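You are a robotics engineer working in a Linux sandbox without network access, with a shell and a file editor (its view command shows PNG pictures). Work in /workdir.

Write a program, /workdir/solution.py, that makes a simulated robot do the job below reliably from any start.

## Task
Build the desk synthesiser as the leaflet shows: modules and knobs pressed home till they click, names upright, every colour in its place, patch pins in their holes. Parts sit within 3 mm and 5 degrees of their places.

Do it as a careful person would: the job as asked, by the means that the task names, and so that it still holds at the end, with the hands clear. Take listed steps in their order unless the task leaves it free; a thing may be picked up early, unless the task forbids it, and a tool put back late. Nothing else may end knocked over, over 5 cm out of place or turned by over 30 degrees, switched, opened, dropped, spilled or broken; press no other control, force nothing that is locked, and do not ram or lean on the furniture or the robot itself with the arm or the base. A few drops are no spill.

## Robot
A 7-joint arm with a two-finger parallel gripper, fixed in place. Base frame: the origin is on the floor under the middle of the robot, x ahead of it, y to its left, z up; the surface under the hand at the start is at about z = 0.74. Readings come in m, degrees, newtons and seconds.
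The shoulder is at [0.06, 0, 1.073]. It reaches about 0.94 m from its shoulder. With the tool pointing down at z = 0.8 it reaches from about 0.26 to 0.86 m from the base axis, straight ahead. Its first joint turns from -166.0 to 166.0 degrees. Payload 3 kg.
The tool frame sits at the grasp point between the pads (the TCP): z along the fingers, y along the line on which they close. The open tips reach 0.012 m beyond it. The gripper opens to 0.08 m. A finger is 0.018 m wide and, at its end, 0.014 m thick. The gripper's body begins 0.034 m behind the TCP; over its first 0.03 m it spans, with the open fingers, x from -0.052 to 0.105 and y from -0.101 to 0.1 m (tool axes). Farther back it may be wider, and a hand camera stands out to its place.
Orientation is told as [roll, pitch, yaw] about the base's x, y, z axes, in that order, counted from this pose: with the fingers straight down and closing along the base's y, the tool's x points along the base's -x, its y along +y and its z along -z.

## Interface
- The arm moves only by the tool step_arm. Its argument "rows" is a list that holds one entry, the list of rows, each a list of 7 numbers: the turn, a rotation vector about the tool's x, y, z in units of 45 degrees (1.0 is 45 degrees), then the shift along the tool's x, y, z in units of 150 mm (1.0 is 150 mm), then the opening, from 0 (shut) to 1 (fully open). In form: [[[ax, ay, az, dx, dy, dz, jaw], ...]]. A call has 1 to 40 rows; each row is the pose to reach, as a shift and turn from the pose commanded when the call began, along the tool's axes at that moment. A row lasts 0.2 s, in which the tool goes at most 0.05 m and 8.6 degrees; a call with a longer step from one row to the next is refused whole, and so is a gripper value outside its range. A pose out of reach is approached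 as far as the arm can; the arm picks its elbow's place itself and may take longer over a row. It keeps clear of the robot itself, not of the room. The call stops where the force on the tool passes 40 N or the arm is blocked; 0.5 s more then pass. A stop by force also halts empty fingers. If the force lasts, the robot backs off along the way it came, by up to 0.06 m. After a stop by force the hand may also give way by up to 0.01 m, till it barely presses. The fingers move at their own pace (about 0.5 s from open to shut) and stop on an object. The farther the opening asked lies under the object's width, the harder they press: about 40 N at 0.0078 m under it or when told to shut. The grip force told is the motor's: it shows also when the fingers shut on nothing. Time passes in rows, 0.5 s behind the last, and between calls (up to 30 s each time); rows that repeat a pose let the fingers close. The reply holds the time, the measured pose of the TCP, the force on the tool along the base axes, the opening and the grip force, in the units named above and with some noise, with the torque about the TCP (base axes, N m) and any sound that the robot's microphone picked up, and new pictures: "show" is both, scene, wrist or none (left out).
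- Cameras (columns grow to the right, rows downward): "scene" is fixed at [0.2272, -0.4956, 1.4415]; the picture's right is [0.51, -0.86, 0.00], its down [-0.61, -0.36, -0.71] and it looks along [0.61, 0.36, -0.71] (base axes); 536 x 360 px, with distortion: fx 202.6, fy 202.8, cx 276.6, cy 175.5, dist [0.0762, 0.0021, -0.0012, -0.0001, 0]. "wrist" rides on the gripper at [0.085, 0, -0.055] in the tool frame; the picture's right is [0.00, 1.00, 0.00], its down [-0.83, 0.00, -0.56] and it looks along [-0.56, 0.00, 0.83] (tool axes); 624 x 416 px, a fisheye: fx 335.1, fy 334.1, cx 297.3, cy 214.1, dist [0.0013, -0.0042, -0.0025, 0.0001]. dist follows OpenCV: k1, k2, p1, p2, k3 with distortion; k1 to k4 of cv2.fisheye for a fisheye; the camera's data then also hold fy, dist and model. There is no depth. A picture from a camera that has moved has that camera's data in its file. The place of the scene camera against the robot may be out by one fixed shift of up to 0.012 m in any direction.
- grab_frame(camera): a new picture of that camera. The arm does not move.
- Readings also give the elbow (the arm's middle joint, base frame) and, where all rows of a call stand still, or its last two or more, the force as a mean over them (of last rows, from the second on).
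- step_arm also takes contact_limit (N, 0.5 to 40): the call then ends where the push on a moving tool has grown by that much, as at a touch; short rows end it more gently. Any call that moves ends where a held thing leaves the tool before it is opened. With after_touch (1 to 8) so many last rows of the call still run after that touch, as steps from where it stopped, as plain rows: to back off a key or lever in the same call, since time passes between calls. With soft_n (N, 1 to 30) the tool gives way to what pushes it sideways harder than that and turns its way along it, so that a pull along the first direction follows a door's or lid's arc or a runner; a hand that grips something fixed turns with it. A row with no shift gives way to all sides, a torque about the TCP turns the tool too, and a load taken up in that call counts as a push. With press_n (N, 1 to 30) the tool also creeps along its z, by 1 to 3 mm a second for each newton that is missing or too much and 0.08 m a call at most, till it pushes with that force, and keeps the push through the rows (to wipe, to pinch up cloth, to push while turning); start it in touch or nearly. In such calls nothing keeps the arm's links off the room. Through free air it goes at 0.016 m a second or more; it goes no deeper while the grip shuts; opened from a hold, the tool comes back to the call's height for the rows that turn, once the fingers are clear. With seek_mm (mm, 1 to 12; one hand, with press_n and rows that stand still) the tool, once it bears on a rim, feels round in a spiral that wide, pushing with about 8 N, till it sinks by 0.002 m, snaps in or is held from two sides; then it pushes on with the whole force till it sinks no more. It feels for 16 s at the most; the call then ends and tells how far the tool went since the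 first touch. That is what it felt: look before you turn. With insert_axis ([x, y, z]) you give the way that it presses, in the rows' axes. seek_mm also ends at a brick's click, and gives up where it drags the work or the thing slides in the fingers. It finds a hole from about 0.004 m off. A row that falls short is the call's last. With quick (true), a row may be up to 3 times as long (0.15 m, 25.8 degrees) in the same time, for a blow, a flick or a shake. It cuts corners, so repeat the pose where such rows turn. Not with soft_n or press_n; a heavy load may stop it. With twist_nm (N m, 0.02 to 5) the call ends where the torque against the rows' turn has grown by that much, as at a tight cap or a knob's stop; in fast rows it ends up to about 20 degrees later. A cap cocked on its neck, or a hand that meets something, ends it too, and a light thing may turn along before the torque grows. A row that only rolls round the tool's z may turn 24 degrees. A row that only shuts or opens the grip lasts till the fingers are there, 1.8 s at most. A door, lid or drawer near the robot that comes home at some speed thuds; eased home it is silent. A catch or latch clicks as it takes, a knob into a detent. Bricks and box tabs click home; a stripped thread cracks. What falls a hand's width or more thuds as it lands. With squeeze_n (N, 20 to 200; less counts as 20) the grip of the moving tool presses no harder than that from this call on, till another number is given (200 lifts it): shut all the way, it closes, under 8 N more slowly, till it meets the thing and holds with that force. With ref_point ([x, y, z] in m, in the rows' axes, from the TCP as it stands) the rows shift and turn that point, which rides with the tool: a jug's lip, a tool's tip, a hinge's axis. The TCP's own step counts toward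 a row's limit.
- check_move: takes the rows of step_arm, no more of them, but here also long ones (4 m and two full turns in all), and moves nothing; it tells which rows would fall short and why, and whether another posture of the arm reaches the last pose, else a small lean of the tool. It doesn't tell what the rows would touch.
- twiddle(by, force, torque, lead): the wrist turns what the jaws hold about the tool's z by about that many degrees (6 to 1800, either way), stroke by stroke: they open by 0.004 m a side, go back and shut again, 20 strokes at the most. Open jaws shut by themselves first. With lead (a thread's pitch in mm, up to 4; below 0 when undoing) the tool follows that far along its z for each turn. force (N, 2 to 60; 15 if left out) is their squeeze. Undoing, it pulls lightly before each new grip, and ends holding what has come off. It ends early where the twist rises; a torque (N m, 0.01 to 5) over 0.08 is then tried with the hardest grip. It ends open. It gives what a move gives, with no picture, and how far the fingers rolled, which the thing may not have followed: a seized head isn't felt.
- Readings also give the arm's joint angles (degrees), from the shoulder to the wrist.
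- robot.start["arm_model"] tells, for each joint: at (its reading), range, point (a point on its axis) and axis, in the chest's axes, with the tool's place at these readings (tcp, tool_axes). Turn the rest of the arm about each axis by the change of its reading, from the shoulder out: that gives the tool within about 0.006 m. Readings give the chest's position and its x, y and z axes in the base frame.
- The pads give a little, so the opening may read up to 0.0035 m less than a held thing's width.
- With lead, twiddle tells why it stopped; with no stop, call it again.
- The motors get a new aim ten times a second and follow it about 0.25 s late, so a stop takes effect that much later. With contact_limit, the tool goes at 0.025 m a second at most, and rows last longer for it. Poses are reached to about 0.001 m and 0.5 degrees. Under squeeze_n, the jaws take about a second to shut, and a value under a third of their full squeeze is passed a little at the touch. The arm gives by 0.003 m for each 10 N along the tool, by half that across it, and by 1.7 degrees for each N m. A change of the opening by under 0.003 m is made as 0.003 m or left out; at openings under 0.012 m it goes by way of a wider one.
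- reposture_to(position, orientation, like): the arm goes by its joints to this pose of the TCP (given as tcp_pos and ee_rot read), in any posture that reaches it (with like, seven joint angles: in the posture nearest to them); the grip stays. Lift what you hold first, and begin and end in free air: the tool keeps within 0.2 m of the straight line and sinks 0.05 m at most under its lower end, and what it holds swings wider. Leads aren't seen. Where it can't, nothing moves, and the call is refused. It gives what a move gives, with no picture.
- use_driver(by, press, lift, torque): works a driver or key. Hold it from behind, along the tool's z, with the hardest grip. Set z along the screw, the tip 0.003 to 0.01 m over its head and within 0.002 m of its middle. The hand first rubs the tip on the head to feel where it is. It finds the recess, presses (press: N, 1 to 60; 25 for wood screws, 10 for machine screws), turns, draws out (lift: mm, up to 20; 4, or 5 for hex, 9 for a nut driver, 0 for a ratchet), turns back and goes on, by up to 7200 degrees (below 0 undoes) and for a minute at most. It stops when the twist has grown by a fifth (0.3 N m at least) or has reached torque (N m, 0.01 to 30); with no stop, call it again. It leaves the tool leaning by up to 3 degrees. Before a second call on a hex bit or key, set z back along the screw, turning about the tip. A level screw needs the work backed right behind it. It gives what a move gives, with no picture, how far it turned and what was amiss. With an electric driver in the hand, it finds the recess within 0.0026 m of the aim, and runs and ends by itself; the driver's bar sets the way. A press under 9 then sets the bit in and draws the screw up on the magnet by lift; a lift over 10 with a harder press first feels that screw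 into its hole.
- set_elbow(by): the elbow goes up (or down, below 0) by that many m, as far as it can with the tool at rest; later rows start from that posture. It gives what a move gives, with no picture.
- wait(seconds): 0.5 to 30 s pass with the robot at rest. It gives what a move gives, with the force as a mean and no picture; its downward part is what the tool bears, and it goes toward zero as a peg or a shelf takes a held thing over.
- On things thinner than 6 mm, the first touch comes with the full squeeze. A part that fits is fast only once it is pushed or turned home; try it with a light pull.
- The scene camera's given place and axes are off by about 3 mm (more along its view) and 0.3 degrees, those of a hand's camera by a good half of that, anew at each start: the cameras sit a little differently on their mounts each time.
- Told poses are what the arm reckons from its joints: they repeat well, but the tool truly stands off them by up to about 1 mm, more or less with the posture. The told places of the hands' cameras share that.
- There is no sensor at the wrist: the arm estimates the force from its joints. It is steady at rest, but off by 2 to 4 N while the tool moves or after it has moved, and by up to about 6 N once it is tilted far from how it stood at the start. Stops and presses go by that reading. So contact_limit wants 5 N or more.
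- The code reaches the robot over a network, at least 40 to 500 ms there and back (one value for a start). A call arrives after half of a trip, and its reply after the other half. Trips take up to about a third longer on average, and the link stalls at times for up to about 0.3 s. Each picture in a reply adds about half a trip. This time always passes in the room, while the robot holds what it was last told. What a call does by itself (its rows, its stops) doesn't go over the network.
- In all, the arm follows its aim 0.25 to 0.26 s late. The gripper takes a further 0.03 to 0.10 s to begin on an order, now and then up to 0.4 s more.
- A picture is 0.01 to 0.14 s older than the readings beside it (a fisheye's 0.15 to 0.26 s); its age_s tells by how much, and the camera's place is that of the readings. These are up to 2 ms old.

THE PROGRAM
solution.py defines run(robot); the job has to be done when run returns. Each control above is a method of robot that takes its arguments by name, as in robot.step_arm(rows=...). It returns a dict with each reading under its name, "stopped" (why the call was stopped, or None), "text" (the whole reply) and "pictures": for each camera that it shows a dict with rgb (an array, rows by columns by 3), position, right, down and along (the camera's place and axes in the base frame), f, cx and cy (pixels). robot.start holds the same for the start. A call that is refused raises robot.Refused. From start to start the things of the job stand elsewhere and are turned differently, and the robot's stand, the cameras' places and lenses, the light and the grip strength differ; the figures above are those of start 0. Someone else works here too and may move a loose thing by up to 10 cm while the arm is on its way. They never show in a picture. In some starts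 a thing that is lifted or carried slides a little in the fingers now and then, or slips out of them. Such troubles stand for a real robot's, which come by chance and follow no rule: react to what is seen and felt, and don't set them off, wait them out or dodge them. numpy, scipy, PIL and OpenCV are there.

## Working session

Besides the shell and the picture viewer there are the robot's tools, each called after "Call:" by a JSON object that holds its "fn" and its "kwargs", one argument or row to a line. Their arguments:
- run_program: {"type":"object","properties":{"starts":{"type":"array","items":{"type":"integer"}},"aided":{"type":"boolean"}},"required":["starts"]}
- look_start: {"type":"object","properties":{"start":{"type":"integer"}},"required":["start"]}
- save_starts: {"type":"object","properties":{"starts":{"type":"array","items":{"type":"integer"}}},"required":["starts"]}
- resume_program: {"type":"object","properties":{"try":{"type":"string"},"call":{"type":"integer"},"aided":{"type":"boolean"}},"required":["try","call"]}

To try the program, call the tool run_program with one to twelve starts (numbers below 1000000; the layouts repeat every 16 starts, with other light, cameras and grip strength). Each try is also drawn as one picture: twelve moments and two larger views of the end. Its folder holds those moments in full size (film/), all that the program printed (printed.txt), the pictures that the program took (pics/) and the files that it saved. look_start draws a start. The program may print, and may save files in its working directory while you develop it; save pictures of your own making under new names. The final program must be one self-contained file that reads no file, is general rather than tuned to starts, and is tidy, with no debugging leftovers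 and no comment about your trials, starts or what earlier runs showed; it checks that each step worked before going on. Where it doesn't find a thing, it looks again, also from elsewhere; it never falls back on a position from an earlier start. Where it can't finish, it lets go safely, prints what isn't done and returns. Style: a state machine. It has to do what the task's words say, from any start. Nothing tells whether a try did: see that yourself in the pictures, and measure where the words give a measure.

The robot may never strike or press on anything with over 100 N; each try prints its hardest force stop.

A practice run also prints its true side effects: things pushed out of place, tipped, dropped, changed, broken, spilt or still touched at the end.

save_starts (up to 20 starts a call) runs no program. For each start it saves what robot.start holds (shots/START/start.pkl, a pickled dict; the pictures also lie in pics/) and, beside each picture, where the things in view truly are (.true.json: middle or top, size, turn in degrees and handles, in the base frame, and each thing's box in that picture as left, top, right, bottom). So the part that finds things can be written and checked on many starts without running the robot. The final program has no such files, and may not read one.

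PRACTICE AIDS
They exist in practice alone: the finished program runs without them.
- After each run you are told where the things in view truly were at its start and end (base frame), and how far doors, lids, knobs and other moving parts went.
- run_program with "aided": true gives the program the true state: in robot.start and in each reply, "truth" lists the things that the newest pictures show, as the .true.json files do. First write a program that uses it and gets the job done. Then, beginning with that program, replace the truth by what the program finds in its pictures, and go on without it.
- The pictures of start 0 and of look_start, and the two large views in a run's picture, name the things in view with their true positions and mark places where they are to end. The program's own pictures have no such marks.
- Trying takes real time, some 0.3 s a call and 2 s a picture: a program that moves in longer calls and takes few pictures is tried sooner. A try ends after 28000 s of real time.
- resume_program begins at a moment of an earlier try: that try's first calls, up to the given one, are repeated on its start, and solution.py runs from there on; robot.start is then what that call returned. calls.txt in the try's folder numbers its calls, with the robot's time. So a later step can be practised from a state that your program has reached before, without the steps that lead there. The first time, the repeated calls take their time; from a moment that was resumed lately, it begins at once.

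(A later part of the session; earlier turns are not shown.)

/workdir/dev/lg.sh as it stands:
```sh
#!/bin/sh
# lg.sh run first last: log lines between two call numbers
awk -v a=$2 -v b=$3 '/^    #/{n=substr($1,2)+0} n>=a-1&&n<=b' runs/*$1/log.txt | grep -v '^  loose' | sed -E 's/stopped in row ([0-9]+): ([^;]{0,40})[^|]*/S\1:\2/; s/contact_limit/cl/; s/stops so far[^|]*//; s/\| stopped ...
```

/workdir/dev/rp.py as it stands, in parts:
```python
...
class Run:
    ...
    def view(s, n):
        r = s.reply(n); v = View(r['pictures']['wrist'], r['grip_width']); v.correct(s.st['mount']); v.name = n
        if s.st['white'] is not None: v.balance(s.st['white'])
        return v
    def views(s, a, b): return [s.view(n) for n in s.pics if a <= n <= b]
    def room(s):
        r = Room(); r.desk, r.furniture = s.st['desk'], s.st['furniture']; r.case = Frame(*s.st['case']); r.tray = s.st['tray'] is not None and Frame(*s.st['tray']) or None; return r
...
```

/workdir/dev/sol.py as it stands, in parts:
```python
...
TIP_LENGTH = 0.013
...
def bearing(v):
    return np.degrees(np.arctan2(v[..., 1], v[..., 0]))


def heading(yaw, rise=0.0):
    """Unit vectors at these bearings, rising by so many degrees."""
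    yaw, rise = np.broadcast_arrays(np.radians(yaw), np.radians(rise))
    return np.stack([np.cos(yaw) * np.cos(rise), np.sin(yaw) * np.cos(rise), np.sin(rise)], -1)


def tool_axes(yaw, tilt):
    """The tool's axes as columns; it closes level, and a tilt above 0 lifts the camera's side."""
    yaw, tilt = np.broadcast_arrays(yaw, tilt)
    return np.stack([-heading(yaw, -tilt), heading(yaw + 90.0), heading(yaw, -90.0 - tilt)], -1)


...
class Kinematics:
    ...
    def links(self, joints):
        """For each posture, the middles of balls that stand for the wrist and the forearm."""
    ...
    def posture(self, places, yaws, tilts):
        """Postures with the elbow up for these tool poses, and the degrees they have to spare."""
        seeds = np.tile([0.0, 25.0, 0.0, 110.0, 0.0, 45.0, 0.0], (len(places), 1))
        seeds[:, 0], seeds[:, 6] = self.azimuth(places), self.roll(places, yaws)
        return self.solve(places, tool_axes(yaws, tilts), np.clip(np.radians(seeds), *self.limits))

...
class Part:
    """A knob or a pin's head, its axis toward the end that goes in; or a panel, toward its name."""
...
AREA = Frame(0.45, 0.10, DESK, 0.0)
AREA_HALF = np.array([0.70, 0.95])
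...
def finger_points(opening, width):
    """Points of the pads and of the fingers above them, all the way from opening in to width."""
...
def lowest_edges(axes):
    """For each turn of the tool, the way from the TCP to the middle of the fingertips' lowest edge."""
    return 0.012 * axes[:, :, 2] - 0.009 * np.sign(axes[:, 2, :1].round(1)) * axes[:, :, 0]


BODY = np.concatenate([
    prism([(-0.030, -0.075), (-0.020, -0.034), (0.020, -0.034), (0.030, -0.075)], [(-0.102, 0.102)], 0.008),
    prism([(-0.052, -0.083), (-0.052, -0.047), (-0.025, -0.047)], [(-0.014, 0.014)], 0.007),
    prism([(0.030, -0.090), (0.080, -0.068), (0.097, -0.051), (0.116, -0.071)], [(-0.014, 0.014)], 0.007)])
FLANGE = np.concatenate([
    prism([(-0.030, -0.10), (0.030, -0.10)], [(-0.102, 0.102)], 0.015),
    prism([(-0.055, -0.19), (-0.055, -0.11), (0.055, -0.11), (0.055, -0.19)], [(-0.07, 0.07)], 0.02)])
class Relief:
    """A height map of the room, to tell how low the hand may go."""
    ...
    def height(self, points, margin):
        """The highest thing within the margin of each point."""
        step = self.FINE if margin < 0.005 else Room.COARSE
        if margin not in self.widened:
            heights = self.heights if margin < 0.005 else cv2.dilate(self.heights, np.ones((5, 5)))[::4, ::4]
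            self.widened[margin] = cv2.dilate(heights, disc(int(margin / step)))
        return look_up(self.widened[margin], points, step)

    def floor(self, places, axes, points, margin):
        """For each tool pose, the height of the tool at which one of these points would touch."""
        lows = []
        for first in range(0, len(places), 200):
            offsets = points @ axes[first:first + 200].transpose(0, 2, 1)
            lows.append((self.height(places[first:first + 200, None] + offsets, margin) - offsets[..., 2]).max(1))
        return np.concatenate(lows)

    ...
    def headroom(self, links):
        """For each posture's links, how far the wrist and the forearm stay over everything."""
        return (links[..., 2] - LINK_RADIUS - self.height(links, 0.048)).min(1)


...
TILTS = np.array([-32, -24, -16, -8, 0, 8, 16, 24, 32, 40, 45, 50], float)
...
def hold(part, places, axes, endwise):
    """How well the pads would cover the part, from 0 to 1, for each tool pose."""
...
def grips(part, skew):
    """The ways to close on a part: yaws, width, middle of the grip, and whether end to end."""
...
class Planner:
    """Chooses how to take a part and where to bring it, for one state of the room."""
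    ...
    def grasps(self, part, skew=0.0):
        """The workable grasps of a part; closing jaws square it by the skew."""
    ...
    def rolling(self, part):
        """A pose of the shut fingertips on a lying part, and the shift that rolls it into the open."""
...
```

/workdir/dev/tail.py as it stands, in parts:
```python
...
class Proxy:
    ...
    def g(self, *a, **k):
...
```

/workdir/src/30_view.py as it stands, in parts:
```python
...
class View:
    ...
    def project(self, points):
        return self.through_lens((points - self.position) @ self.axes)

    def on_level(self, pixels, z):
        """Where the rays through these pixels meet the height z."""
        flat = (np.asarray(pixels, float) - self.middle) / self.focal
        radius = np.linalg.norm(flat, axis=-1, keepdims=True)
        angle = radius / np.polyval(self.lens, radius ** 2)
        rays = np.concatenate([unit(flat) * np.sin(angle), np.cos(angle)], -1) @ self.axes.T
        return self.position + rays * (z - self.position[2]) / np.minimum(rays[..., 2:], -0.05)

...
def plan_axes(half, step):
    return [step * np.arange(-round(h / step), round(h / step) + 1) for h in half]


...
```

View /workdir/v/a.png

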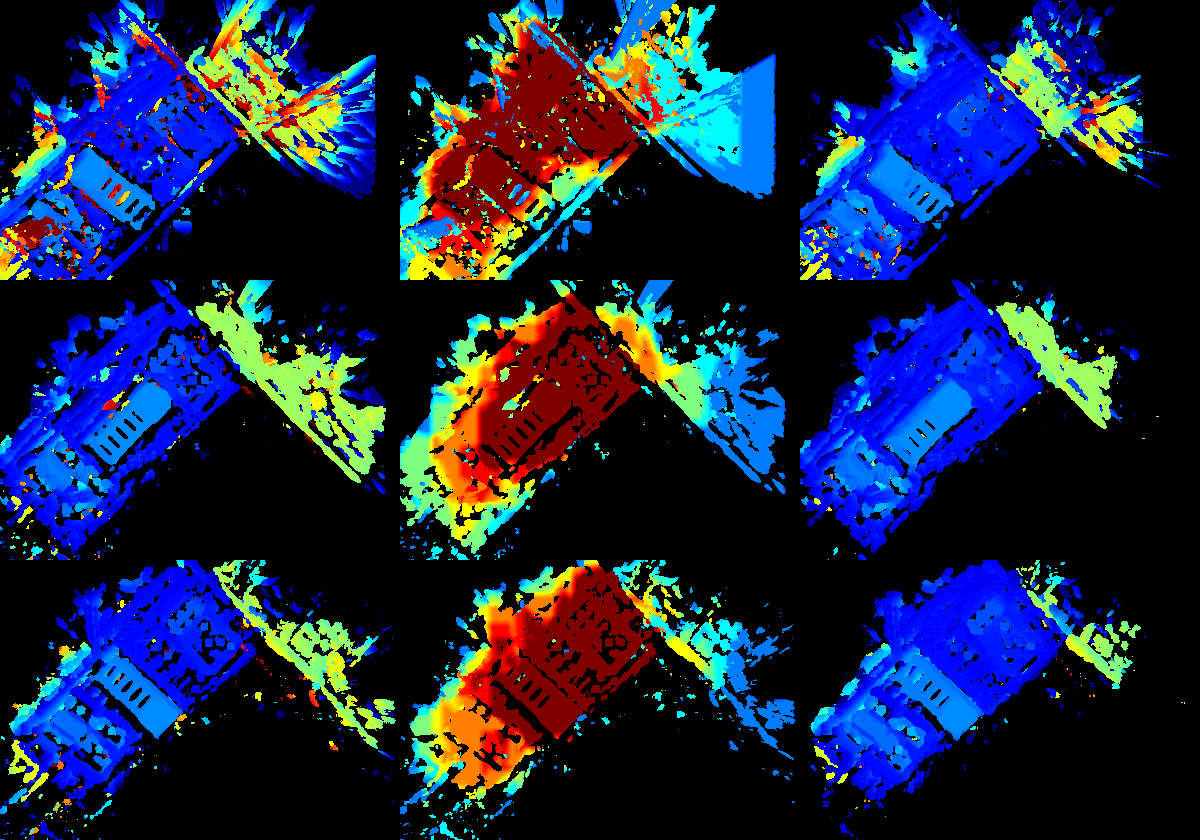

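```bash
cd /workdir; sh dev/lg.sh 018_start73 28 38 200 | head -40; cd dev; python3 - <<'E'
from rp import *
R=Run('018_start73'); V=R.views(35,37)+R.views(390,400)[-2:]
im=np.vstack([np.hstack([v.rgb for v in V[:2]]),np.hstack([v.rgb for v in V[-2:]])]); cv2.imwrite('/workdir/v/a.png',im[...,::-1])
E
grep -n "fall\|thud" /workdir/runs/018_start73/log.txt | cut -c1-200 | head
```

```text
    #27 step n20  PIC t144 [0.7176, 0.351, 0.9041] F[-0.1, -1.7, -2.4] w0.08  
    #28 step n4  PIC t146 [0.7171, 0.24, 0.9052] F[0.3, -0.8, -0.8] w0.08  
  part silver module [0.74   0.2948 0.773 ] ax[ 1. -0.  0.] q0.79 f0
plan [oscillator module try 1]
  grasp [0.74   0.2948 0.788 ] yaw -0 tilt 0.0 open 0.019 c[0.    0.    0.015] lean 90 v2.57 -> [ 0.5446 -0.0863  0.782 ]
grip [oscillator module try 1]
    #29 step n26  t154 [0.74, 0.2951, 0.8075] F[1.6, -1.4, -0.1] w0.0191  
    #30 step n4 cl=8.0 t156 [0.7398, 0.2945, 0.7877] F[0.2, -0.9, -1.0] w0.0191  
    #31 step n3  t157 [0.7397, 0.2946, 0.7879] F[-0.5, -0.8, -0.8] w0.0086  
    #32 step n2  t159 [0.7404, 0.2941, 0.8064] F[1.1, 0.1, -3.1] w0.0086  
insert [oscillator module try 1]
    #33 step n18  t163 [0.5434, -0.0856, 0.8326] F[1.4, -1.4, -1.2] w0.0 S18:the held thing left the tool
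  !! Slipped()
after_slip [oscillator module try 1]
    #34 step n4  t165 [0.5434, -0.0859, 0.8729] F[0.6, -1.2, -1.1] w0.0  
    #35 step n8  t167 [0.5433, -0.0861, 0.8726] F[0.6, -1.2, -1.1] w0.0  
    #36 step n5  PIC t170 [0.6409, 0.0029, 0.9199] F[0.9, -2.7, 1.3] w0.08  
    #37 step n5  PIC t172 [0.5061, -0.0157, 0.9195] F[-0.1, -1.4, -0.1] w0.08  
  tray [  0.6646  -0.3343   0.749  269.681 ]
choose [oscillator module try 1]
  part silver module [0.74   0.2948 0.773 ] ax[ 1. -0.  0.] q0.79 f0
search_again [oscillator module try 1]
    #38 step n9  PIC t176 [0.7494, 0.1533, 0.9203] F[0.6, -2.9, -0.1] w0.08  
```

View /workdir/v/a.png

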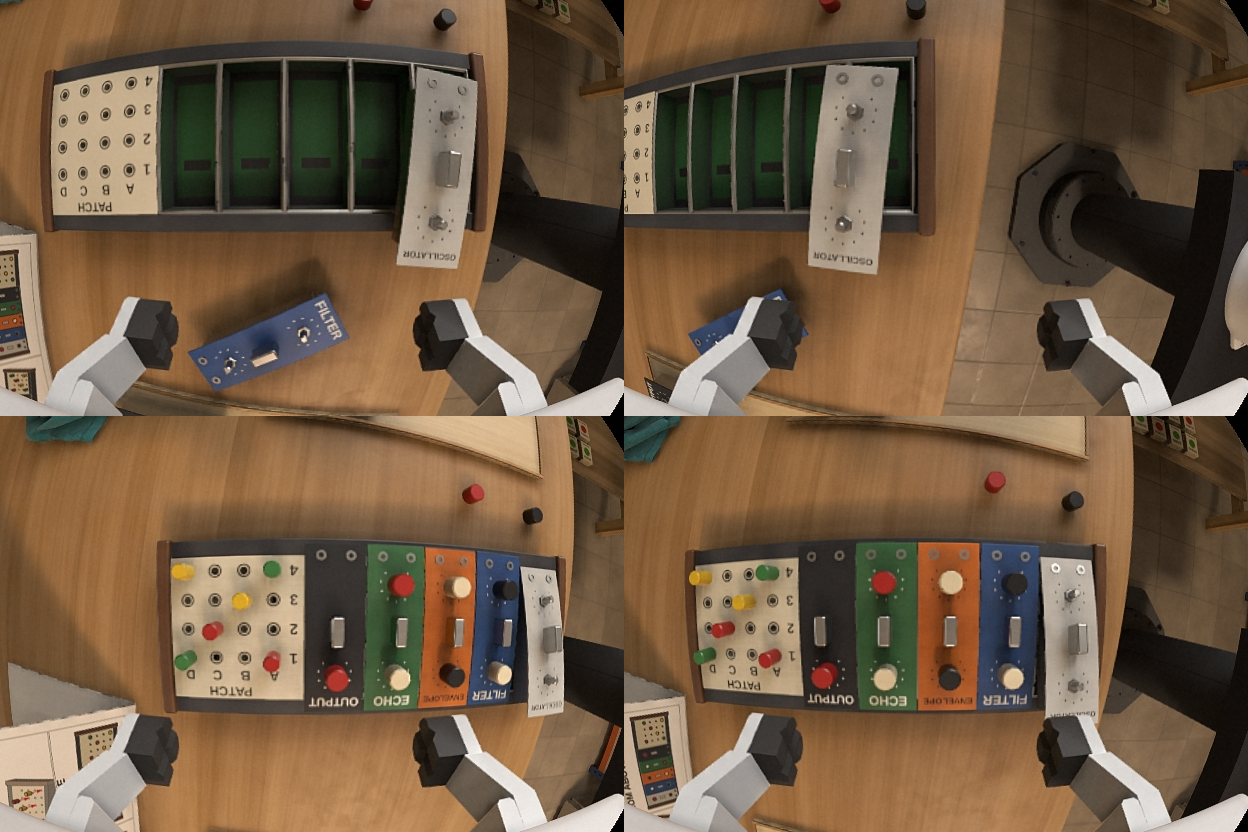

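```bash
cd /workdir; sh dev/lg.sh 018_start64 248 292 150 | grep -v "^choose\|step n[0-9]*  t" | awk '!(/^  part/ && $0==p){print} {if(/^  part/)p=$0}' | head -90; grep "loose.*pin" runs/018_start64/log.txt | head -8; grep "tray" runs/018_start64/log.txt | head -1
```

```text
    #247 step n4  PIC t593 [0.8232, 0.0365, 0.8764] F[0.0, 0.2, -0.4] w0.08  
  part red pin [0.8647 0.0787 0.746 ] ax[0.56 0.83 0.  ] q0.70 f0
plan [red pin in C2 try 1]
  grasp [0.8697 0.0833 0.7547] yaw 326 tilt -16.0 open 0.043 c[ 0.0039 -0.0065  0.0079] lean 77 v1.98 -> None
grip [red pin in C2 try 1]
    #249 step n4 cl=8.0 t602 [0.8706, 0.0833, 0.7555] F[0.1, -0.4, -0.4] w0.0429  
inspect [red pin in C2 try 1]
    #254 step n2  PIC t616 [0.8613, 0.1383, 0.8765] F[1.0, -1.6, -1.6] w0.08  
    #255 step n4  PIC t617 [0.8244, 0.0353, 0.8765] F[-0.9, -1.4, -1.9] w0.08  
  part red pin [0.8647 0.0787 0.746 ] ax[0.56 0.83 0.  ] q0.70 f1
  part red pin [0.8704 0.0148 0.746 ] ax[0.55 0.84 0.  ] q0.68 f0
inspect [red pin in C2 try 2]
    #256 step n3  PIC t619 [0.8673, 0.0744, 0.877] F[-0.1, -1.3, 0.4] w0.08  
    #257 step n5  PIC t621 [0.8292, -0.0288, 0.9105] F[0.1, -1.3, -0.3] w0.08  
search_again [red pin in C2 try 3]
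    #258 step n6  PIC t623 [0.7202, 0.1292, 0.929] F[0.1, -1.3, -0.2] w0.08  
    #259 step n5  PIC t624 [0.6534, 0.0117, 0.9288] F[1.3, -0.7, 0.1] w0.08  
  tray [  0.7068   0.0917   0.749  314.9898]
  part red pin [0.8684 0.0162 0.746 ] ax[0.56 0.83 0.  ] q0.69 f0
inspect [red pin in C2 try 3]
    #260 step n7  PIC t628 [0.8755, 0.0744, 0.8766] F[0.5, -1.5, 0.2] w0.08  
    #261 step n5  PIC t630 [0.8215, -0.0202, 0.9058] F[0.2, -1.3, 0.1] w0.08  
  part red pin [0.8702 0.0161 0.7491] ax[0.53 0.85 0.  ] q0.46 f0
plan [red pin in C2 try 4]
give_up_part [red pin in C2 try 4]
  part red pin [0.8702 0.0161 0.7491] ax[0.53 0.85 0.  ] q0.46 f1
inspect [red pin in C2 try 4]
    #262 step n6  PIC t632 [0.8672, 0.0758, 0.8795] F[-0.4, -0.3, -0.4] w0.08  
    #263 step n5  PIC t635 [0.8293, -0.0274, 0.9101] F[0.2, -0.1, -0.9] w0.08  
search_again [red pin in C2 try 5]
    #264 step n35  PIC t643 [0.6636, 0.1088, 0.9299] F[1.2, 1.7, -0.9] w0.08  
    #265 step n5  PIC t645 [0.7937, 0.0721, 0.9295] F[-0.1, 1.2, 1.0] w0.08  
  tray [  0.7068   0.0917   0.749  314.9898]
  part red pin [0.87   0.0153 0.746 ] ax[0.58 0.81 0.  ] q0.69 f0
inspect [red pin in C2 try 5]
    #267 step n5  PIC t656 [0.8927, 0.0695, 0.8775] F[-1.1, -1.2, -0.4] w0.08  
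    #268 step n5  PIC t658 [0.8137, -0.0062, 0.8973] F[-0.8, -2.5, 0.8] w0.08  
  part red pin [0.8705 0.0156 0.746 ] ax[0.54 0.84 0.  ] q0.67 f0
plan [red pin in C2 try 6]
give_up_part [red pin in C2 try 6]
  part red pin [0.8705 0.0156 0.746 ] ax[0.54 0.84 0.  ] q0.67 f1
inspect [red pin in C2 try 6]
    #269 step n4  PIC t660 [0.898, 0.0684, 0.8987] F[0.3, -1.7, 0.5] w0.08  
    #270 step n6  PIC t662 [0.8141, -0.0022, 0.8773] F[-0.6, -1.6, -0.5] w0.08  
  part red pin [0.8703 0.0166 0.746 ] ax[0.51 0.86 0.  ] q0.62 f1
plan [red pin in C2 try 7]
give_up_part [red pin in C2 try 7]
  part red pin [0.8703 0.0166 0.746 ] ax[0.51 0.86 0.  ] q0.62 f2
inspect [red pin in C2 try 7]
    #271 step n5  PIC t664 [0.8876, 0.0739, 0.8767] F[0.0, -1.5, -0.5] w0.08  
    #272 step n5  PIC t666 [0.8169, -0.0108, 0.9014] F[0.7, -3.0, -1.0] w0.08  
  part red pin [0.8696 0.0156 0.746 ] ax[0.48 0.88 0.  ] q0.66 f2
plan [red pin in C2 try 8]
give_up_part [red pin in C2 try 8]
  part red pin [0.8696 0.0156 0.746 ] ax[0.48 0.88 0.  ] q0.66 f3
inspect [red pin in C2 try 8]
    #273 step n6  PIC t669 [0.8772, 0.0752, 0.8767] F[0.2, -2.0, -0.3] w0.08  
    #274 step n5  PIC t670 [0.8224, -0.0208, 0.9059] F[0.5, -0.8, -0.3] w0.08  
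  part red pin [0.8703 0.0155 0.746 ] ax[0.54 0.84 0.  ] q0.50 f3
plan [red pin in C2 try 9]
give_up_part [red pin in C2 try 9]
  part red pin [0.8703 0.0155 0.746 ] ax[0.54 0.84 0.  ] q0.50 f4
inspect [red pin in C2 try 9]
    #275 step n4  PIC t672 [0.897, 0.0689, 0.8988] F[0.6, -2.9, 0.1] w0.08  
    #276 step n6  PIC t674 [0.8128, -0.0017, 0.8766] F[0.1, -1.1, -0.1] w0.08  
  part red pin [0.8703 0.0165 0.746 ] ax[0.53 0.85 0.  ] q0.64 f4
plan [red pin in C2 try 10]
give_up_part [red pin in C2 try 10]
  part yellow pin [0.7797 0.2068 0.752 ] ax[-0.81  0.58  0.  ] q0.68 f0
inspect [yellow pin in B3 try 0]
    #277 step n8  PIC t677 [0.8069, 0.2602, 0.8815] F[-0.5, -2.6, -0.5] w0.08  
    #278 step n4  PIC t679 [0.7234, 0.1891, 0.8829] F[-0.6, -1.6, -0.9] w0.08  
  part yellow pin [0.7792 0.2068 0.7547] ax[-0.79  0.61  0.  ] q0.70 f0
plan [yellow pin in B3 try 1]
roll [yellow pin in B3 try 1]
    #280 step n7 cl=6.0 t684 [0.7899, 0.2083, 0.7728] F[0.3, -1.5, 0.0] w0.0  
inspect [yellow pin in B3 try 1]
    #283 step n4  PIC t688 [0.7965, 0.2679, 0.8844] F[0.8, -1.7, -0.3] w0.08  
    #284 step n4  PIC t690 [0.7295, 0.1803, 0.8859] F[-0.3, -1.9, -0.2] w0.08  
  part yellow pin [0.7793 0.2078 0.752 ] ax[-0.79  0.62  0.  ] q0.70 f0
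plan [yellow pin in B3 try 2]
  grasp [0.7791 0.2159 0.7617] yaw 400 tilt 0.0 open 0.043 c[ 0.005  -0.0064  0.0097] lean -90 v0.85 -> None
grip [yellow pin in B3 try 2]
    #286 step n4 cl=8.0 t697 [0.7794, 0.2161, 0.7623] F[-2.2, -0.9, 1.9] w0.0429  
inspect [yellow pin in B3 try 2]
    #290 step n14  PIC t704 [0.8056, 0.2609, 0.8828] F[0.8, -1.3, -0.9] w0.08  
    #291 step n4  PIC t706 [0.7236, 0.19, 0.883] F[0.8, -2.5, -0.5] w0.08  
  part yellow pin [0.7727 0.2101 0.752 ] ax[-0.75  0.67  0.  ] q0.71 f1
plan [yellow pin in B3 try 3]
give_up_part [yellow pin in B3 try 3]
  loose green pin [0.8619 0.1621 0.746 ] ax[-0.63  0.77  0.  ] q0.74 f0
  loose green pin [0.8622 0.2017 0.746 ] ax[-0.29  0.96  0.  ] q0.73 f0
  loose red pin [0.769  0.2779 0.7486] ax[-0.5   0.86  0.  ] q0.78 f0
  loose red pin [0.8639 0.0797 0.746 ] ax[0.57 0.82 0.  ] q0.71 f0
  loose yellow pin [0.7791 0.2075 0.752 ] ax[-0.82  0.57  0.  ] q0.69 f0
  loose yellow pin [0.8033 0.0434 0.7494] ax[-0.85  0.51  0.14] q0.62 f0
  loose green pin [0.8619 0.1621 0.746 ] ax[-0.63  0.77  0.  ] q0.74 f0
  loose green pin [0.8622 0.2017 0.746 ] ax[-0.29  0.96  0.  ] q0.73 f0
  tray [  0.7068   0.0917   0.749  314.9898]
```

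```bash
cd /workdir/dev; python3 - <<'E'
from rp import *
R=Run('018_start64'); P=[n for n in R.pics if 245<n<322]; print(P)
def crop(n,p,h=60,s=2.6):
    v=R.view(n); c=v.project(np.array(p)); im=cv2.getRectSubPix(v.rgb,(2*h,2*h),tuple(map(float,c))); im=cv2.resize(im,None,fx=s,fy=s,interpolation=cv2.INTER_CUBIC); cv2.putText(im,str(n),(2,14),0,.5,(255,255,0)); return im
ns=[P[i] for i in np.linspace(1,len(P)-1,12).astype(int)]
ims=[crop(n,(0.85,0.12,0.746),120,1.3) for n in ns]
cv2.imwrite('/workdir/v/a.png',np.vstack([np.hstack(ims[i:i+4]) for i in (0,4,8)])[...,::-1])
E
```

```text
[246, 247, 254, 255, 256, 257, 258, 259, 260, 261, 262, 263, 264, 265, 267, 268, 269, 270, 271, 272, 273, 274, 275, 276, 277, 278, 283, 284, 290, 291, 292, 293, 302, 303, 312, 313, 315, 317, 318, 320, 321]
```

View /workdir/v/a.png

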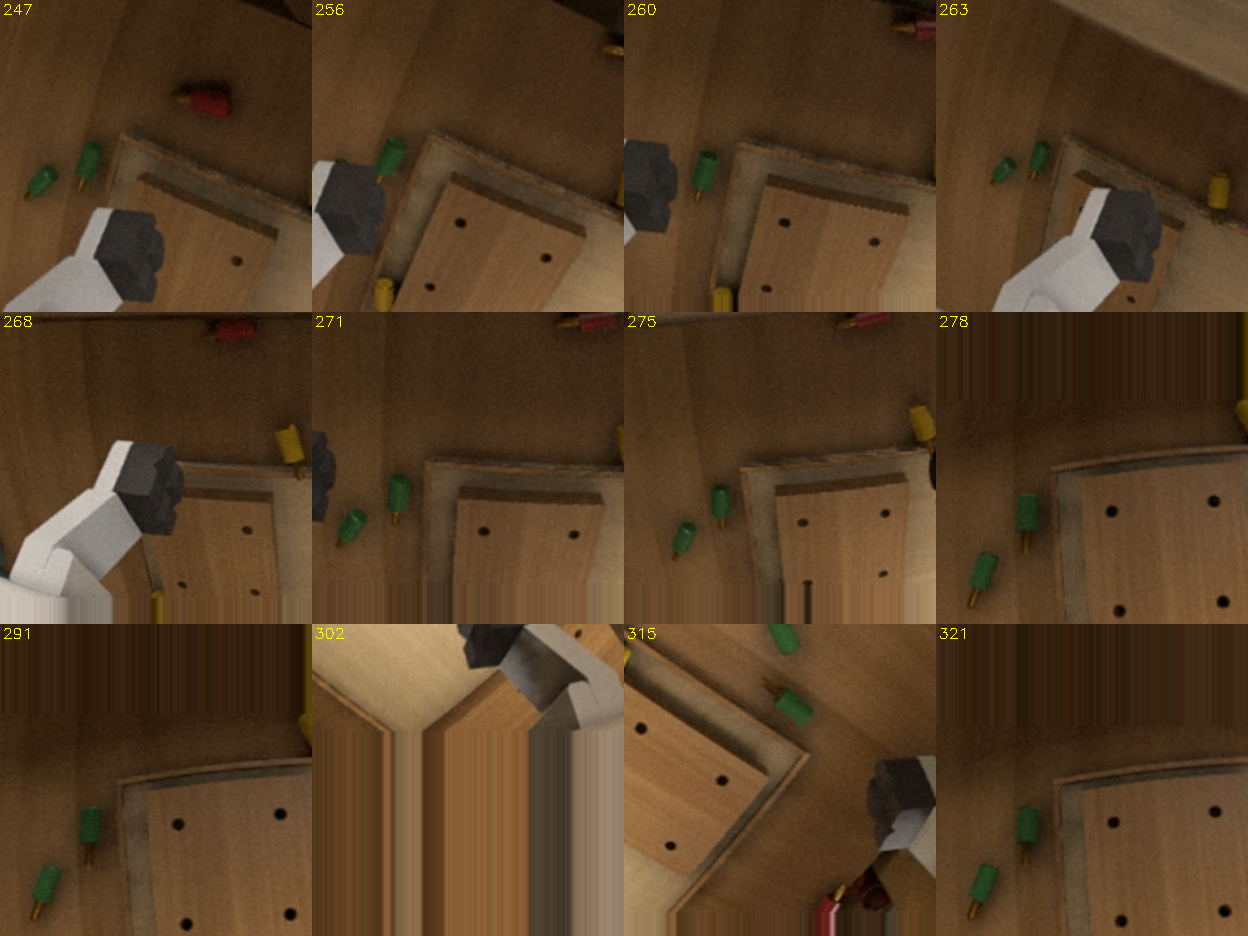

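```bash
cd /workdir/dev; cat > t_p64.py <<'E'
from rp import *
R=Run('018_start64'); room=R.room(); K=R.K
part=Part('pin','red',np.array([0.8703,0.0160,0.746]),heading(bearing(np.array([.55,.84]))),way_known=True); room.loose=[part]
P=Planner(K,room,part); rel=P.relief
for a in range(0,360,30):
    d=np.arange(0,.2,.004); h=rel.height(part.centre+d[:,None]*heading(a),0.001); k=np.argmax(h>.76); print(a,round(d[k],3),h[k:k+8:3].round(3),end=' | ')
print()
for yaws,width,middle,endwise in grips(part,0):
  for yaw in yaws:
    s=''
    for tilt in TILTS:
        ax=tool_axes(np.array([yaw]),np.array([tilt])); pl=(middle-lowest_edges(ax)*0)[None][0].copy(); pl=np.array([middle]); pl[:,:2]-=(0.006*ax[:,:2,2]); pl[:,2]=part.foot+.0007-0.012*ax[:,2,2]+0.009*np.abs(ax[:,2,0])
        j,sp=K.posture(pl,np.array([yaw]),np.array([tilt])); hr=rel.headroom(K.links(j)); 
        s+=f' {tilt:.0f}:{sp[0]:.0f}/{1000*hr[0]:.0f}/{1000*(rel.floor(pl,ax,BODY,.005)[0]-pl[0,2]):.0f}/{1000*(rel.floor(pl,ax,FLANGE,.008)[0]-pl[0,2]):.0f}'
    print(endwise,round(float(yaw)%360),s)
for sk in (0,-12,12,-24,24,-36,36): G=P.grasps(part,sk); print(sk,len(G),max([g.value for g in G],default=None))
print(P.rolling(part))
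V=R.views(267,270); cv2.imwrite('/workdir/v/a.png',np.vstack([np.hstack([v.rgb for v in V[:2]]),np.hstack([v.rgb for v in V[2:4]])])[...,::-1])
E
python3 t_p64.py
```

```text
0 0.028 [0.86 0.86 0.86] | 30 0.04 [0.86 0.86 0.86] | 60 0.0 [0.74 0.74 0.74] | 90 0.0 [0.74 0.74 0.74] | 120 0.104 [0.761 0.761 0.761] | 150 0.0 [0.74 0.74 0.74] | 180 0.0 [0.74 0.74 0.74] | 210 0.0 [0.74 0.74 0.74] | 240 0.052 [0.86 0.86 0.86] | 270 0.028 [0.86 0.86 0.86] | 300 0.02 [0.86  0.86  0.865] | 330 0.02 [0.86  0.86  0.865] | 
False 57  -32:27/-99/146/87 -24:23/-90/142/79 -16:17/-83/132/77 -8:3/-80/109/71 0:-1/-22/88/67 8:-1/-15/85/50 16:-1/104/88/22 24:-1/32/92/27 32:-1/84/92/35 40:-1/69/96/47 45:-1/65/100/55 50:-1/59/103/52
False 237  -32:-1/21/92/35 -24:-1/70/92/27 -16:-1/35/88/22 -8:-1/-18/85/50 0:-1/-22/88/67 8:-1/-80/109/71 16:5/-83/132/77 24:13/-90/142/79 32:21/-99/146/87 40:28/-56/151/88 45:26/-65/155/83 50:25/-75/158/81
True 147  -32:-1/-19/146/80 -24:-1/-60/142/79 -16:-1/104/138/77 -8:-1/-75/135/71 0:-1/-22/113/67 8:8/-20/73/50 16:23/88/71/5 24:31/69/69/1 32:31/45/65/-59 40:29/30/65/-44 45:26/14/-0/-33 50:21/-2/-1/-23
True 327  -32:31/45/65/-59 -24:31/69/69/1 -16:23/88/71/5 -8:8/-20/73/50 0:-1/-16/113/67 8:-1/-20/135/71 16:-1/-68/138/77 24:-1/-61/142/79 32:-1/-19/146/80 40:-1/-20/151/78 45:-1/-70/155/86 50:-1/-28/158/96
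0 0 None
-12 0 None
12 0 None
-24 0 None
24 0 None
-36 0 None
36 0 None
None
```

View /workdir/v/a.png

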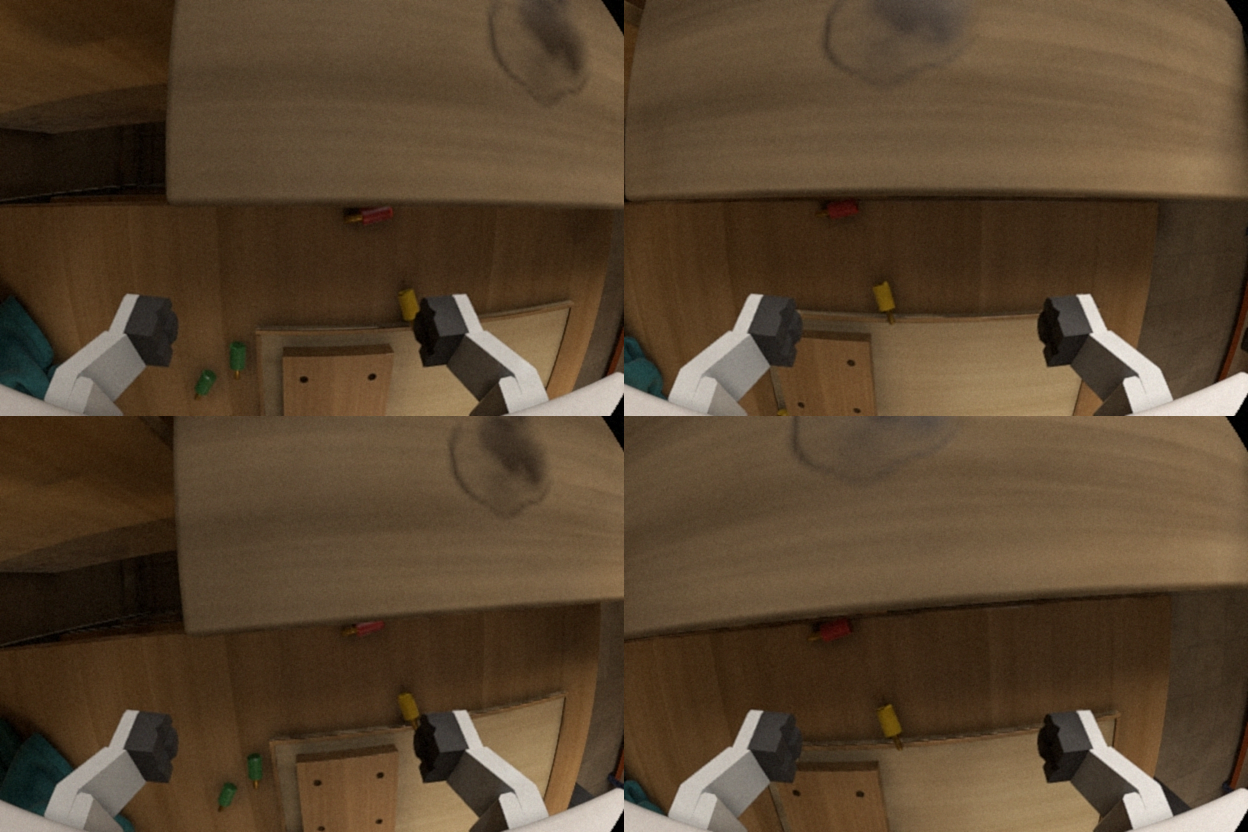

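```bash
cd /workdir/dev; cat > t_p64b.py <<'E'
from rp import *
R=Run('018_start64'); room=R.room(); K=R.K
part=Part('pin','red',np.array([0.8703,0.0160,0.746]),heading(bearing(np.array([.55,.84]))),way_known=True); room.loose=[part]
P=Planner(K,room,part); rel=P.relief
for sk in (0,-12,-24):
  for tilt in (40,45,50,55,60):
    yaw=np.array([bearing(part.axis)+90+sk]); ax=tool_axes(yaw,np.array([tilt])); middle=part.centre+TIP_LENGTH/2*part.axis
    s=''
    for sh in (0.0,0.002,0.004):
        pl=middle+sh*heading(yaw); pl[:,2]=part.foot+.0007-0.012*ax[:,2,2]+0.009*np.abs(ax[:,2,0])
        pads,shanks=finger_points(.038,.033); j,sp=K.posture(pl,yaw,np.array([tilt]))
        s+=f" | h{hold(part,pl,ax,True)[0]:.2f} sp{sp[0]:.0f} hr{1000*rel.headroom(K.links(j))[0]:.0f} "+' '.join(f'{1000*(rel.floor(pl,ax,pts,m)[0]-pl[0,2]):.0f}' for pts,m in ((pads,.001),(shanks,.002),(BODY,.005),(FLANGE,.008)))
    print(sk,tilt,s)
E
python3 t_p64b.py
```

```text
0 40  | h0.30 sp28 hr30 109 -18 65 -44 | h0.37 sp29 hr30 108 -18 65 -44 | h0.20 sp29 hr31 -1 -18 65 -44
0 45  | h0.23 sp25 hr14 109 -16 66 -33 | h0.42 sp25 hr14 107 -16 -0 -33 | h0.26 sp26 hr14 -1 -16 -0 -33
0 50  | h0.18 sp21 hr-3 109 -15 -1 -23 | h0.35 sp21 hr-3 107 -15 -1 -23 | h0.33 sp21 hr-2 -1 -15 -1 -23
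0 55  | h0.16 sp15 hr-20 108 -13 4 -12 | h0.31 sp15 hr-20 106 -13 4 -12 | h0.41 sp15 hr-20 -1 -13 4 -12
0 60  | h0.15 sp8 hr-39 109 -11 13 -1 | h0.29 sp8 hr-38 105 -11 13 -1 | h0.42 sp9 hr-38 -1 -11 13 -1
-12 40  | h0.24 sp28 hr28 112 -18 8 -44 | h0.09 sp28 hr28 110 -18 8 -44 | h0.00 sp28 hr29 109 -18 8 -44
-12 45  | h0.17 sp25 hr27 112 -16 -0 -33 | h0.13 sp26 hr27 109 -16 -0 -33 | h0.00 sp26 hr28 108 -16 -0 -33
-12 50  | h0.13 sp23 hr15 112 -15 -1 -23 | h0.19 sp23 hr15 110 -15 -2 -23 | h0.00 sp23 hr15 107 -15 -2 -23
-12 55  | h0.11 sp19 hr3 113 -13 4 -12 | h0.26 sp19 hr3 109 -13 4 -12 | h0.05 sp19 hr3 106 -13 4 -12
-12 60  | h0.11 sp15 hr-9 114 -11 13 -1 | h0.24 sp15 hr-9 111 -11 13 -1 | h0.12 sp15 hr-8 107 -11 13 -1
-24 40  | h0.00 sp25 hr37 118 89 65 -44 | h0.00 sp25 hr38 117 -18 65 -44 | h0.00 sp26 hr38 114 -18 8 -44
-24 45  | h0.02 sp24 hr25 119 90 5 -33 | h0.00 sp24 hr26 116 -16 -0 -33 | h0.00 sp24 hr26 115 -16 -0 -33
-24 50  | h0.07 sp22 hr13 119 -15 -1 -23 | h0.00 sp23 hr14 118 -15 -1 -23 | h0.00 sp23 hr14 116 -15 -1 -23
-24 55  | h0.06 sp20 hr2 119 -13 4 -12 | h0.00 sp20 hr2 119 -13 4 -12 | h0.00 sp21 hr3 118 -13 4 -12
-24 60  | h0.07 sp18 hr-10 119 -11 13 -1 | h0.00 sp18 hr-9 119 -11 13 -1 | h0.00 sp18 hr-9 119 -11 13 -1
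```

```bash
cd /workdir/dev; cat > t_edge.py <<'E'
from rp import *
R=Run('018_start64'); room=R.room(); rel=Relief(room)
for n,px in ((267,[(370,204),(250,203),(500,206)]),(268,[(215,199),(330,198)]),(269,[(370,623-416),(250,629-416)])):
    v=R.view(n)
    for p in px:
        q=v.on_level(p,0.86); d=np.arange(-.05,.05,.001); h=rel.height(q+d[:,None]*heading(-45.),0.0005); print(n,q.round(3),'chart edge at',d[np.argmax(h>.8)].round(3),'pin dist',((q-(0.8703,0.016,0))@heading(-45.)).round(3))
E
python3 t_edge.py; cd ..; sh dev/lg.sh 018_start79 164 171 220 | grep -v "^choose"; sh dev/lg.sh 018_start79 318 345 130 | grep -v "^choose\|step n"; sh dev/lg.sh 018_start73 338 376 130 | grep -v "^choose\|step n"
```

```text
267 [0.903 0.024 0.86 ] chart edge at -0.003 pin dist 0.017
267 [0.93  0.051 0.86 ] chart edge at -0.004 pin dist 0.017
267 [ 0.867 -0.011  0.86 ] chart edge at 0.001 pin dist 0.017
268 [ 0.863 -0.013  0.86 ] chart edge at 0.002 pin dist 0.015
268 [ 0.832 -0.044  0.86 ] chart edge at 0.0 pin dist 0.015
269 [0.898 0.022 0.86 ] chart edge at 0.003 pin dist 0.015
269 [0.932 0.053 0.86 ] chart edge at -0.005 pin dist 0.017
    #163 step n2  t458 [0.6692, -0.0844, 0.7965] F[0.2, -0.3, 1.4] w0.0225  
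    #164 step n3  t460 [0.6694, -0.0843, 0.8257] F[-1.0, -0.5, 0.7] w0.0225  
  held off[-0.0001  0.      0.    ]
check [upper knob of the envelope module try 1]
    #165 step n6  PIC t462 [0.6572, -0.1543, 0.9401] F[0.0, -3.2, 0.0] w0.0798  
  case [  0.6386  -0.1346   0.78   269.8383] mount [-0.0019 -0.0015  0.0011 -0.0086  0.0048  0.0002]
  part cream knob [ 0.6206 -0.5679  0.7485] ax[-0. -0. -1.] q0.59 f0
inspect [lower knob of the envelope module try 0]
    #166 step n13  PIC t466 [0.6751, -0.5455, 0.8792] F[-0.7, 0.9, 1.3] w0.0798  
    #167 step n4  PIC t467 [0.5654, -0.5447, 0.8798] F[-0.2, 0.5, 1.2] w0.0798  
  part cream knob [ 0.6207 -0.5677  0.7458] ax[-0. -0. -1.] q0.59 f0
plan [lower knob of the envelope module try 1]
  grasp [ 0.6215 -0.5691  0.7554] yaw 300 tilt -16.0 open 0.026 c[ 0.0042 -0.      0.0087] lean -16 v2.20 -> [ 0.6048 -0.0845  0.7929]
grip [lower knob of the envelope module try 1]
    #168 step n27  t474 [0.6215, -0.569, 0.8209] F[-0.1, 0.1, 2.2] w0.0265 S26:the force on the tool passed its limit a
  !! Hindered('the hand could not get there')
back_off [lower knob of the envelope module try 1]
    #169 step n4  t476 [0.621, -0.5683, 0.8601] F[-0.5, -1.1, -0.4] w0.0265  
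give_up_part [lower knob of the envelope module try 2]
  part cream knob [ 0.5035 -0.4557  0.752 ] ax[-0. -0. -1.] q0.49 f0
inspect [lower knob of the envelope module try 2]
    #170 step n8  PIC t478 [0.468, -0.5039, 0.8836] F[0.6, -1.4, 1.0] w0.0798  
    #171 step n4  PIC t480 [0.5626, -0.4476, 0.8811] F[-0.2, -1.6, 0.5] w0.0798  
  part cream knob [ 0.5018 -0.4554  0.7545] ax[-0. -0. -1.] q0.53 f0
plan [lower knob of the envelope module try 3]
  grasp [ 0.5018 -0.4554  0.762 ] yaw 45 tilt 0.0 open 0.026 c[0.     0.     0.0075] lean -0 v2.56 -> [ 0.6048 -0.0845  0.7929]
grip [lower knob of the envelope module try 3]
  held off[-0.0003 -0.      0.0015]
check [yellow pin in D4 try 2]
  case [  0.6378  -0.1333   0.78   270.0333] mount [-0.0019 -0.0015  0.0011 -0.0086  0.0048  0.0002]
  part green pin [ 0.8342 -0.3237  0.746 ] ax[-0.59  0.81  0.  ] q0.72 f0
inspect [green pin in D1 try 0]
    #320 repo n0  t886 [0.8415, -0.2642, 0.8767] F[0.2, -0.5, 0.8] w0.0796  
  part green pin [ 0.833 -0.325  0.742] ax[-0.57  0.82  0.  ] q0.73 f0
plan [green pin in D1 try 1]
roll [green pin in D1 try 1]
inspect [green pin in D1 try 1]
  part green pin [ 0.8479 -0.3142  0.7421] ax[-0.57  0.82  0.  ] q0.73 f0
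plan [green pin in D1 try 2]
roll [green pin in D1 try 2]
inspect [green pin in D1 try 2]
  part green pin [ 0.8469 -0.3159  0.7408] ax[-0.56  0.83  0.  ] q0.72 f0
plan [green pin in D1 try 3]
give_up_part [green pin in D1 try 3]
  part green pin [ 0.7734 -0.4978  0.75  ] ax[0. 0. 1.] q0.64 f0
inspect [green pin in D1 try 3]
  part green pin [ 0.7736 -0.4983  0.75  ] ax[0. 0. 1.] q0.64 f0
plan [green pin in D1 try 4]
  grasp [ 0.7722 -0.4975  0.7631] yaw 150 tilt 40.0 open 0.022 c[-0.0072  0.      0.0111] lean -140 v1.44 -> None
grip [green pin in D1 try 4]
set_down [green pin in D1 try 4]
inspect [green pin in D1 try 4]
  part green pin [ 0.5126 -0.4329  0.752 ] ax[-1.    0.01  0.  ] q0.67 f0
plan [green pin in D1 try 5]
  grasp [ 0.5206 -0.4329  0.7615] yaw 360 tilt 45.0 open 0.022 c[-0.0011  0.      0.0124] lean -45 v1.78 -> [ 0.6599 -0.2873  0.79
grip [green pin in D1 try 5]
inspect [yellow pin in D4 try 1]
  part yellow pin [ 0.5649 -0.3139  0.7546] ax[-0.67 -0.74 -0.  ] q0.73 f0
plan [yellow pin in D4 try 2]
  grasp [ 0.5703 -0.308   0.7639] yaw 48 tilt 50.0 open 0.022 c[-0.002  -0.      0.0121] lean -40 v1.79 -> [ 0.8425 -0.0922  0.79 
grip [yellow pin in D4 try 2]
    #343 repo n0  t1102 [0.4596, -0.3015, 1.0599] F[1.1, -1.3, -0.8] w0.0215  
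insert [yellow pin in D4 try 2]
  held off[0.0004 0.     0.0002]
check [yellow pin in D4 try 2]
  case [ 0.685  -0.0681  0.78    7.5611] mount [ 0.0007  0.0001  0.0014 -0.0013  0.0015 -0.0006]
  part green pin [ 0.7981 -0.3384  0.752 ] ax[0.09 1.   0.  ] q0.74 f0
inspect [green pin in D1 try 0]
    #356 repo n0  t1136 [0.7409, -0.3543, 0.8826] F[-1.9, -2.7, 0.1] w0.0796  
  part green pin [ 0.7962 -0.337   0.752 ] ax[0.09 1.   0.  ] q0.74 f0
plan [green pin in D1 try 1]
give_up_part [green pin in D1 try 1]
  part green pin [ 0.6536 -0.3116  0.752 ] ax[ 0.12 -0.99 -0.  ] q0.72 f0
inspect [green pin in D1 try 1]
  part green pin [ 0.6517 -0.3105  0.752 ] ax[ 0.13 -0.99 -0.  ] q0.75 f0
plan [green pin in D1 try 2]
  grasp [ 0.6503 -0.2994  0.7616] yaw -83 tilt -32.0 open 0.022 c[-0.0044  0.      0.0141] lean 58 v1.45 -> [ 0.8347 -0.026   0.79
grip [green pin in D1 try 2]
    #360 repo n0  t1149 [0.4979, -0.2425, 1.0596] F[-0.9, -1.8, -1.1] w0.0215  
insert [green pin in D1 try 2]
  held off[-0.0003 -0.      0.0005]
check [green pin in D1 try 2]
    #371 repo n0  t1179 [0.7022, -0.0456, 0.9402] F[0.5, -2.1, -1.4] w0.0796  
  case [ 0.6843 -0.0678  0.78    7.287 ] mount [ 0.0007  0.0001  0.0014 -0.0013  0.0015 -0.0006]
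  part green pin [ 0.7962 -0.337   0.752 ] ax[0.09 1.   0.  ] q0.74 f1
inspect [green pin in A4 try 0]
  part green pin [ 0.7958 -0.3381  0.752 ] ax[0.1  0.99 0.  ] q0.74 f1
plan [green pin in A4 try 1]
give_up_part [green pin in A4 try 1]
  part green pin [ 0.7958 -0.3381  0.752 ] ax[0.1  0.99 0.  ] q0.74 f2
inspect [green pin in A4 try 1]
  part green pin [ 0.7962 -0.3377  0.7548] ax[0.06 1.   0.  ] q0.75 f2
plan [green pin in A4 try 2]
  grasp [ 0.8014 -0.3315  0.7642] yaw 357 tilt -16.0 open 0.043 c[ 0.0072 -0.0065  0.0077] lean -106 v1.02 -> None
grip [green pin in A4 try 2]
```

```bash
cd /workdir/dev; python3 - <<'E'
from rp import *
R=Run('018_start79'); V=R.views(166,167); room=R.room(); rel=Relief(room)
d=np.arange(0,.2,.002)
for x in (0.5,0.55,0.6,0.65,0.7,0.75):
    h=rel.height(np.array([x,-.55,0])+d[:,None]*heading(-90.),0.001); k=np.argmax(h>.8); print(x,round(-.55-d[k],3),h[k:k+12:4])
print(R.calls[168][2]['text'][:900])
print(R.calls[168][2]['ee_rot'],R.calls[168][2]['joint angles'],R.K.links(np.radians([R.calls[168][2]['joint angles']])).round(3))
ims=[v.rgb.copy() for v in V]
for v,im in zip(V,ims):
    x,y=plan_axes(AREA_HALF,.004); r,c=np.nonzero(room.furniture>.8); P=np.c_[AREA.x+x[c],AREA.y+y[r],room.furniture[r,c]][::3]
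    for p in v.project(P).astype(int): cv2.circle(im,tuple(map(int,p)),1,(0,255,255),-1)
cv2.imwrite('/workdir/v/a.png',np.hstack(ims)[...,::-1])
E
```

```text
0.5 -0.626 [0.86 0.86 0.86]
0.55 -0.646 [0.86 0.86 0.86]
0.6 -0.614 [0.86 0.86 0.86]
0.65 -0.618 [0.86 0.86 0.86]
0.7 -0.626 [0.855 0.855 0.855]
0.75 -0.65 [0.855 0.855 0.86 ]
clock: 474.0
tcp_pos: [0.6215, -0.569, 0.8209]
ee_rot: [-0.1, -16.1, -59.9]
wrist_force: [-0.1, 0.1, 2.2]
moment: [-0.09, 0.01, 0.14]
grip_width: 0.0265
finger_force: 0.1
joint angles: [-33.7, 58.4, -15.5, 72.0, 13.2, 35.9, 10.0]
elbow: [0.306, -0.1912, 1.1711]
joints allow a turn about the tool's z of: [120.0, -250.0]
chest position: [-0.0, 0.0001, 1.073]
chest axes: [[1.0, 0.0, 0.0], [0.0, 1.0, 0.0], [0.0, 0.0, 1.0]]
stops so far: 1, the hardest at 40 N
stopped in row 26: the force on the tool passed its limit at 40 N (the readings are from after the stop); the commanded pose is now the measured one
[-0.1, -16.1, -59.9] [-33.7, 58.4, -15.5, 72.0, 13.2, 35.9, 10.0] [[[ 0.601 -0.533  0.965]
  [ 0.593 -0.518  1.022]
  [ 0.585 -0.504  1.08 ]
  [ 0.531 -0.461  0.996]
  [ 0.569 -0.429  0.993]
  [ 0.604 -0.4    0.991]
  [ 0.547 -0.366  1.023]
  [ 0.498 -0.325  1.055]
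  [ 0.43  -0.301  1.088]
  [ 0.361 -0.253  1.129]]]
```

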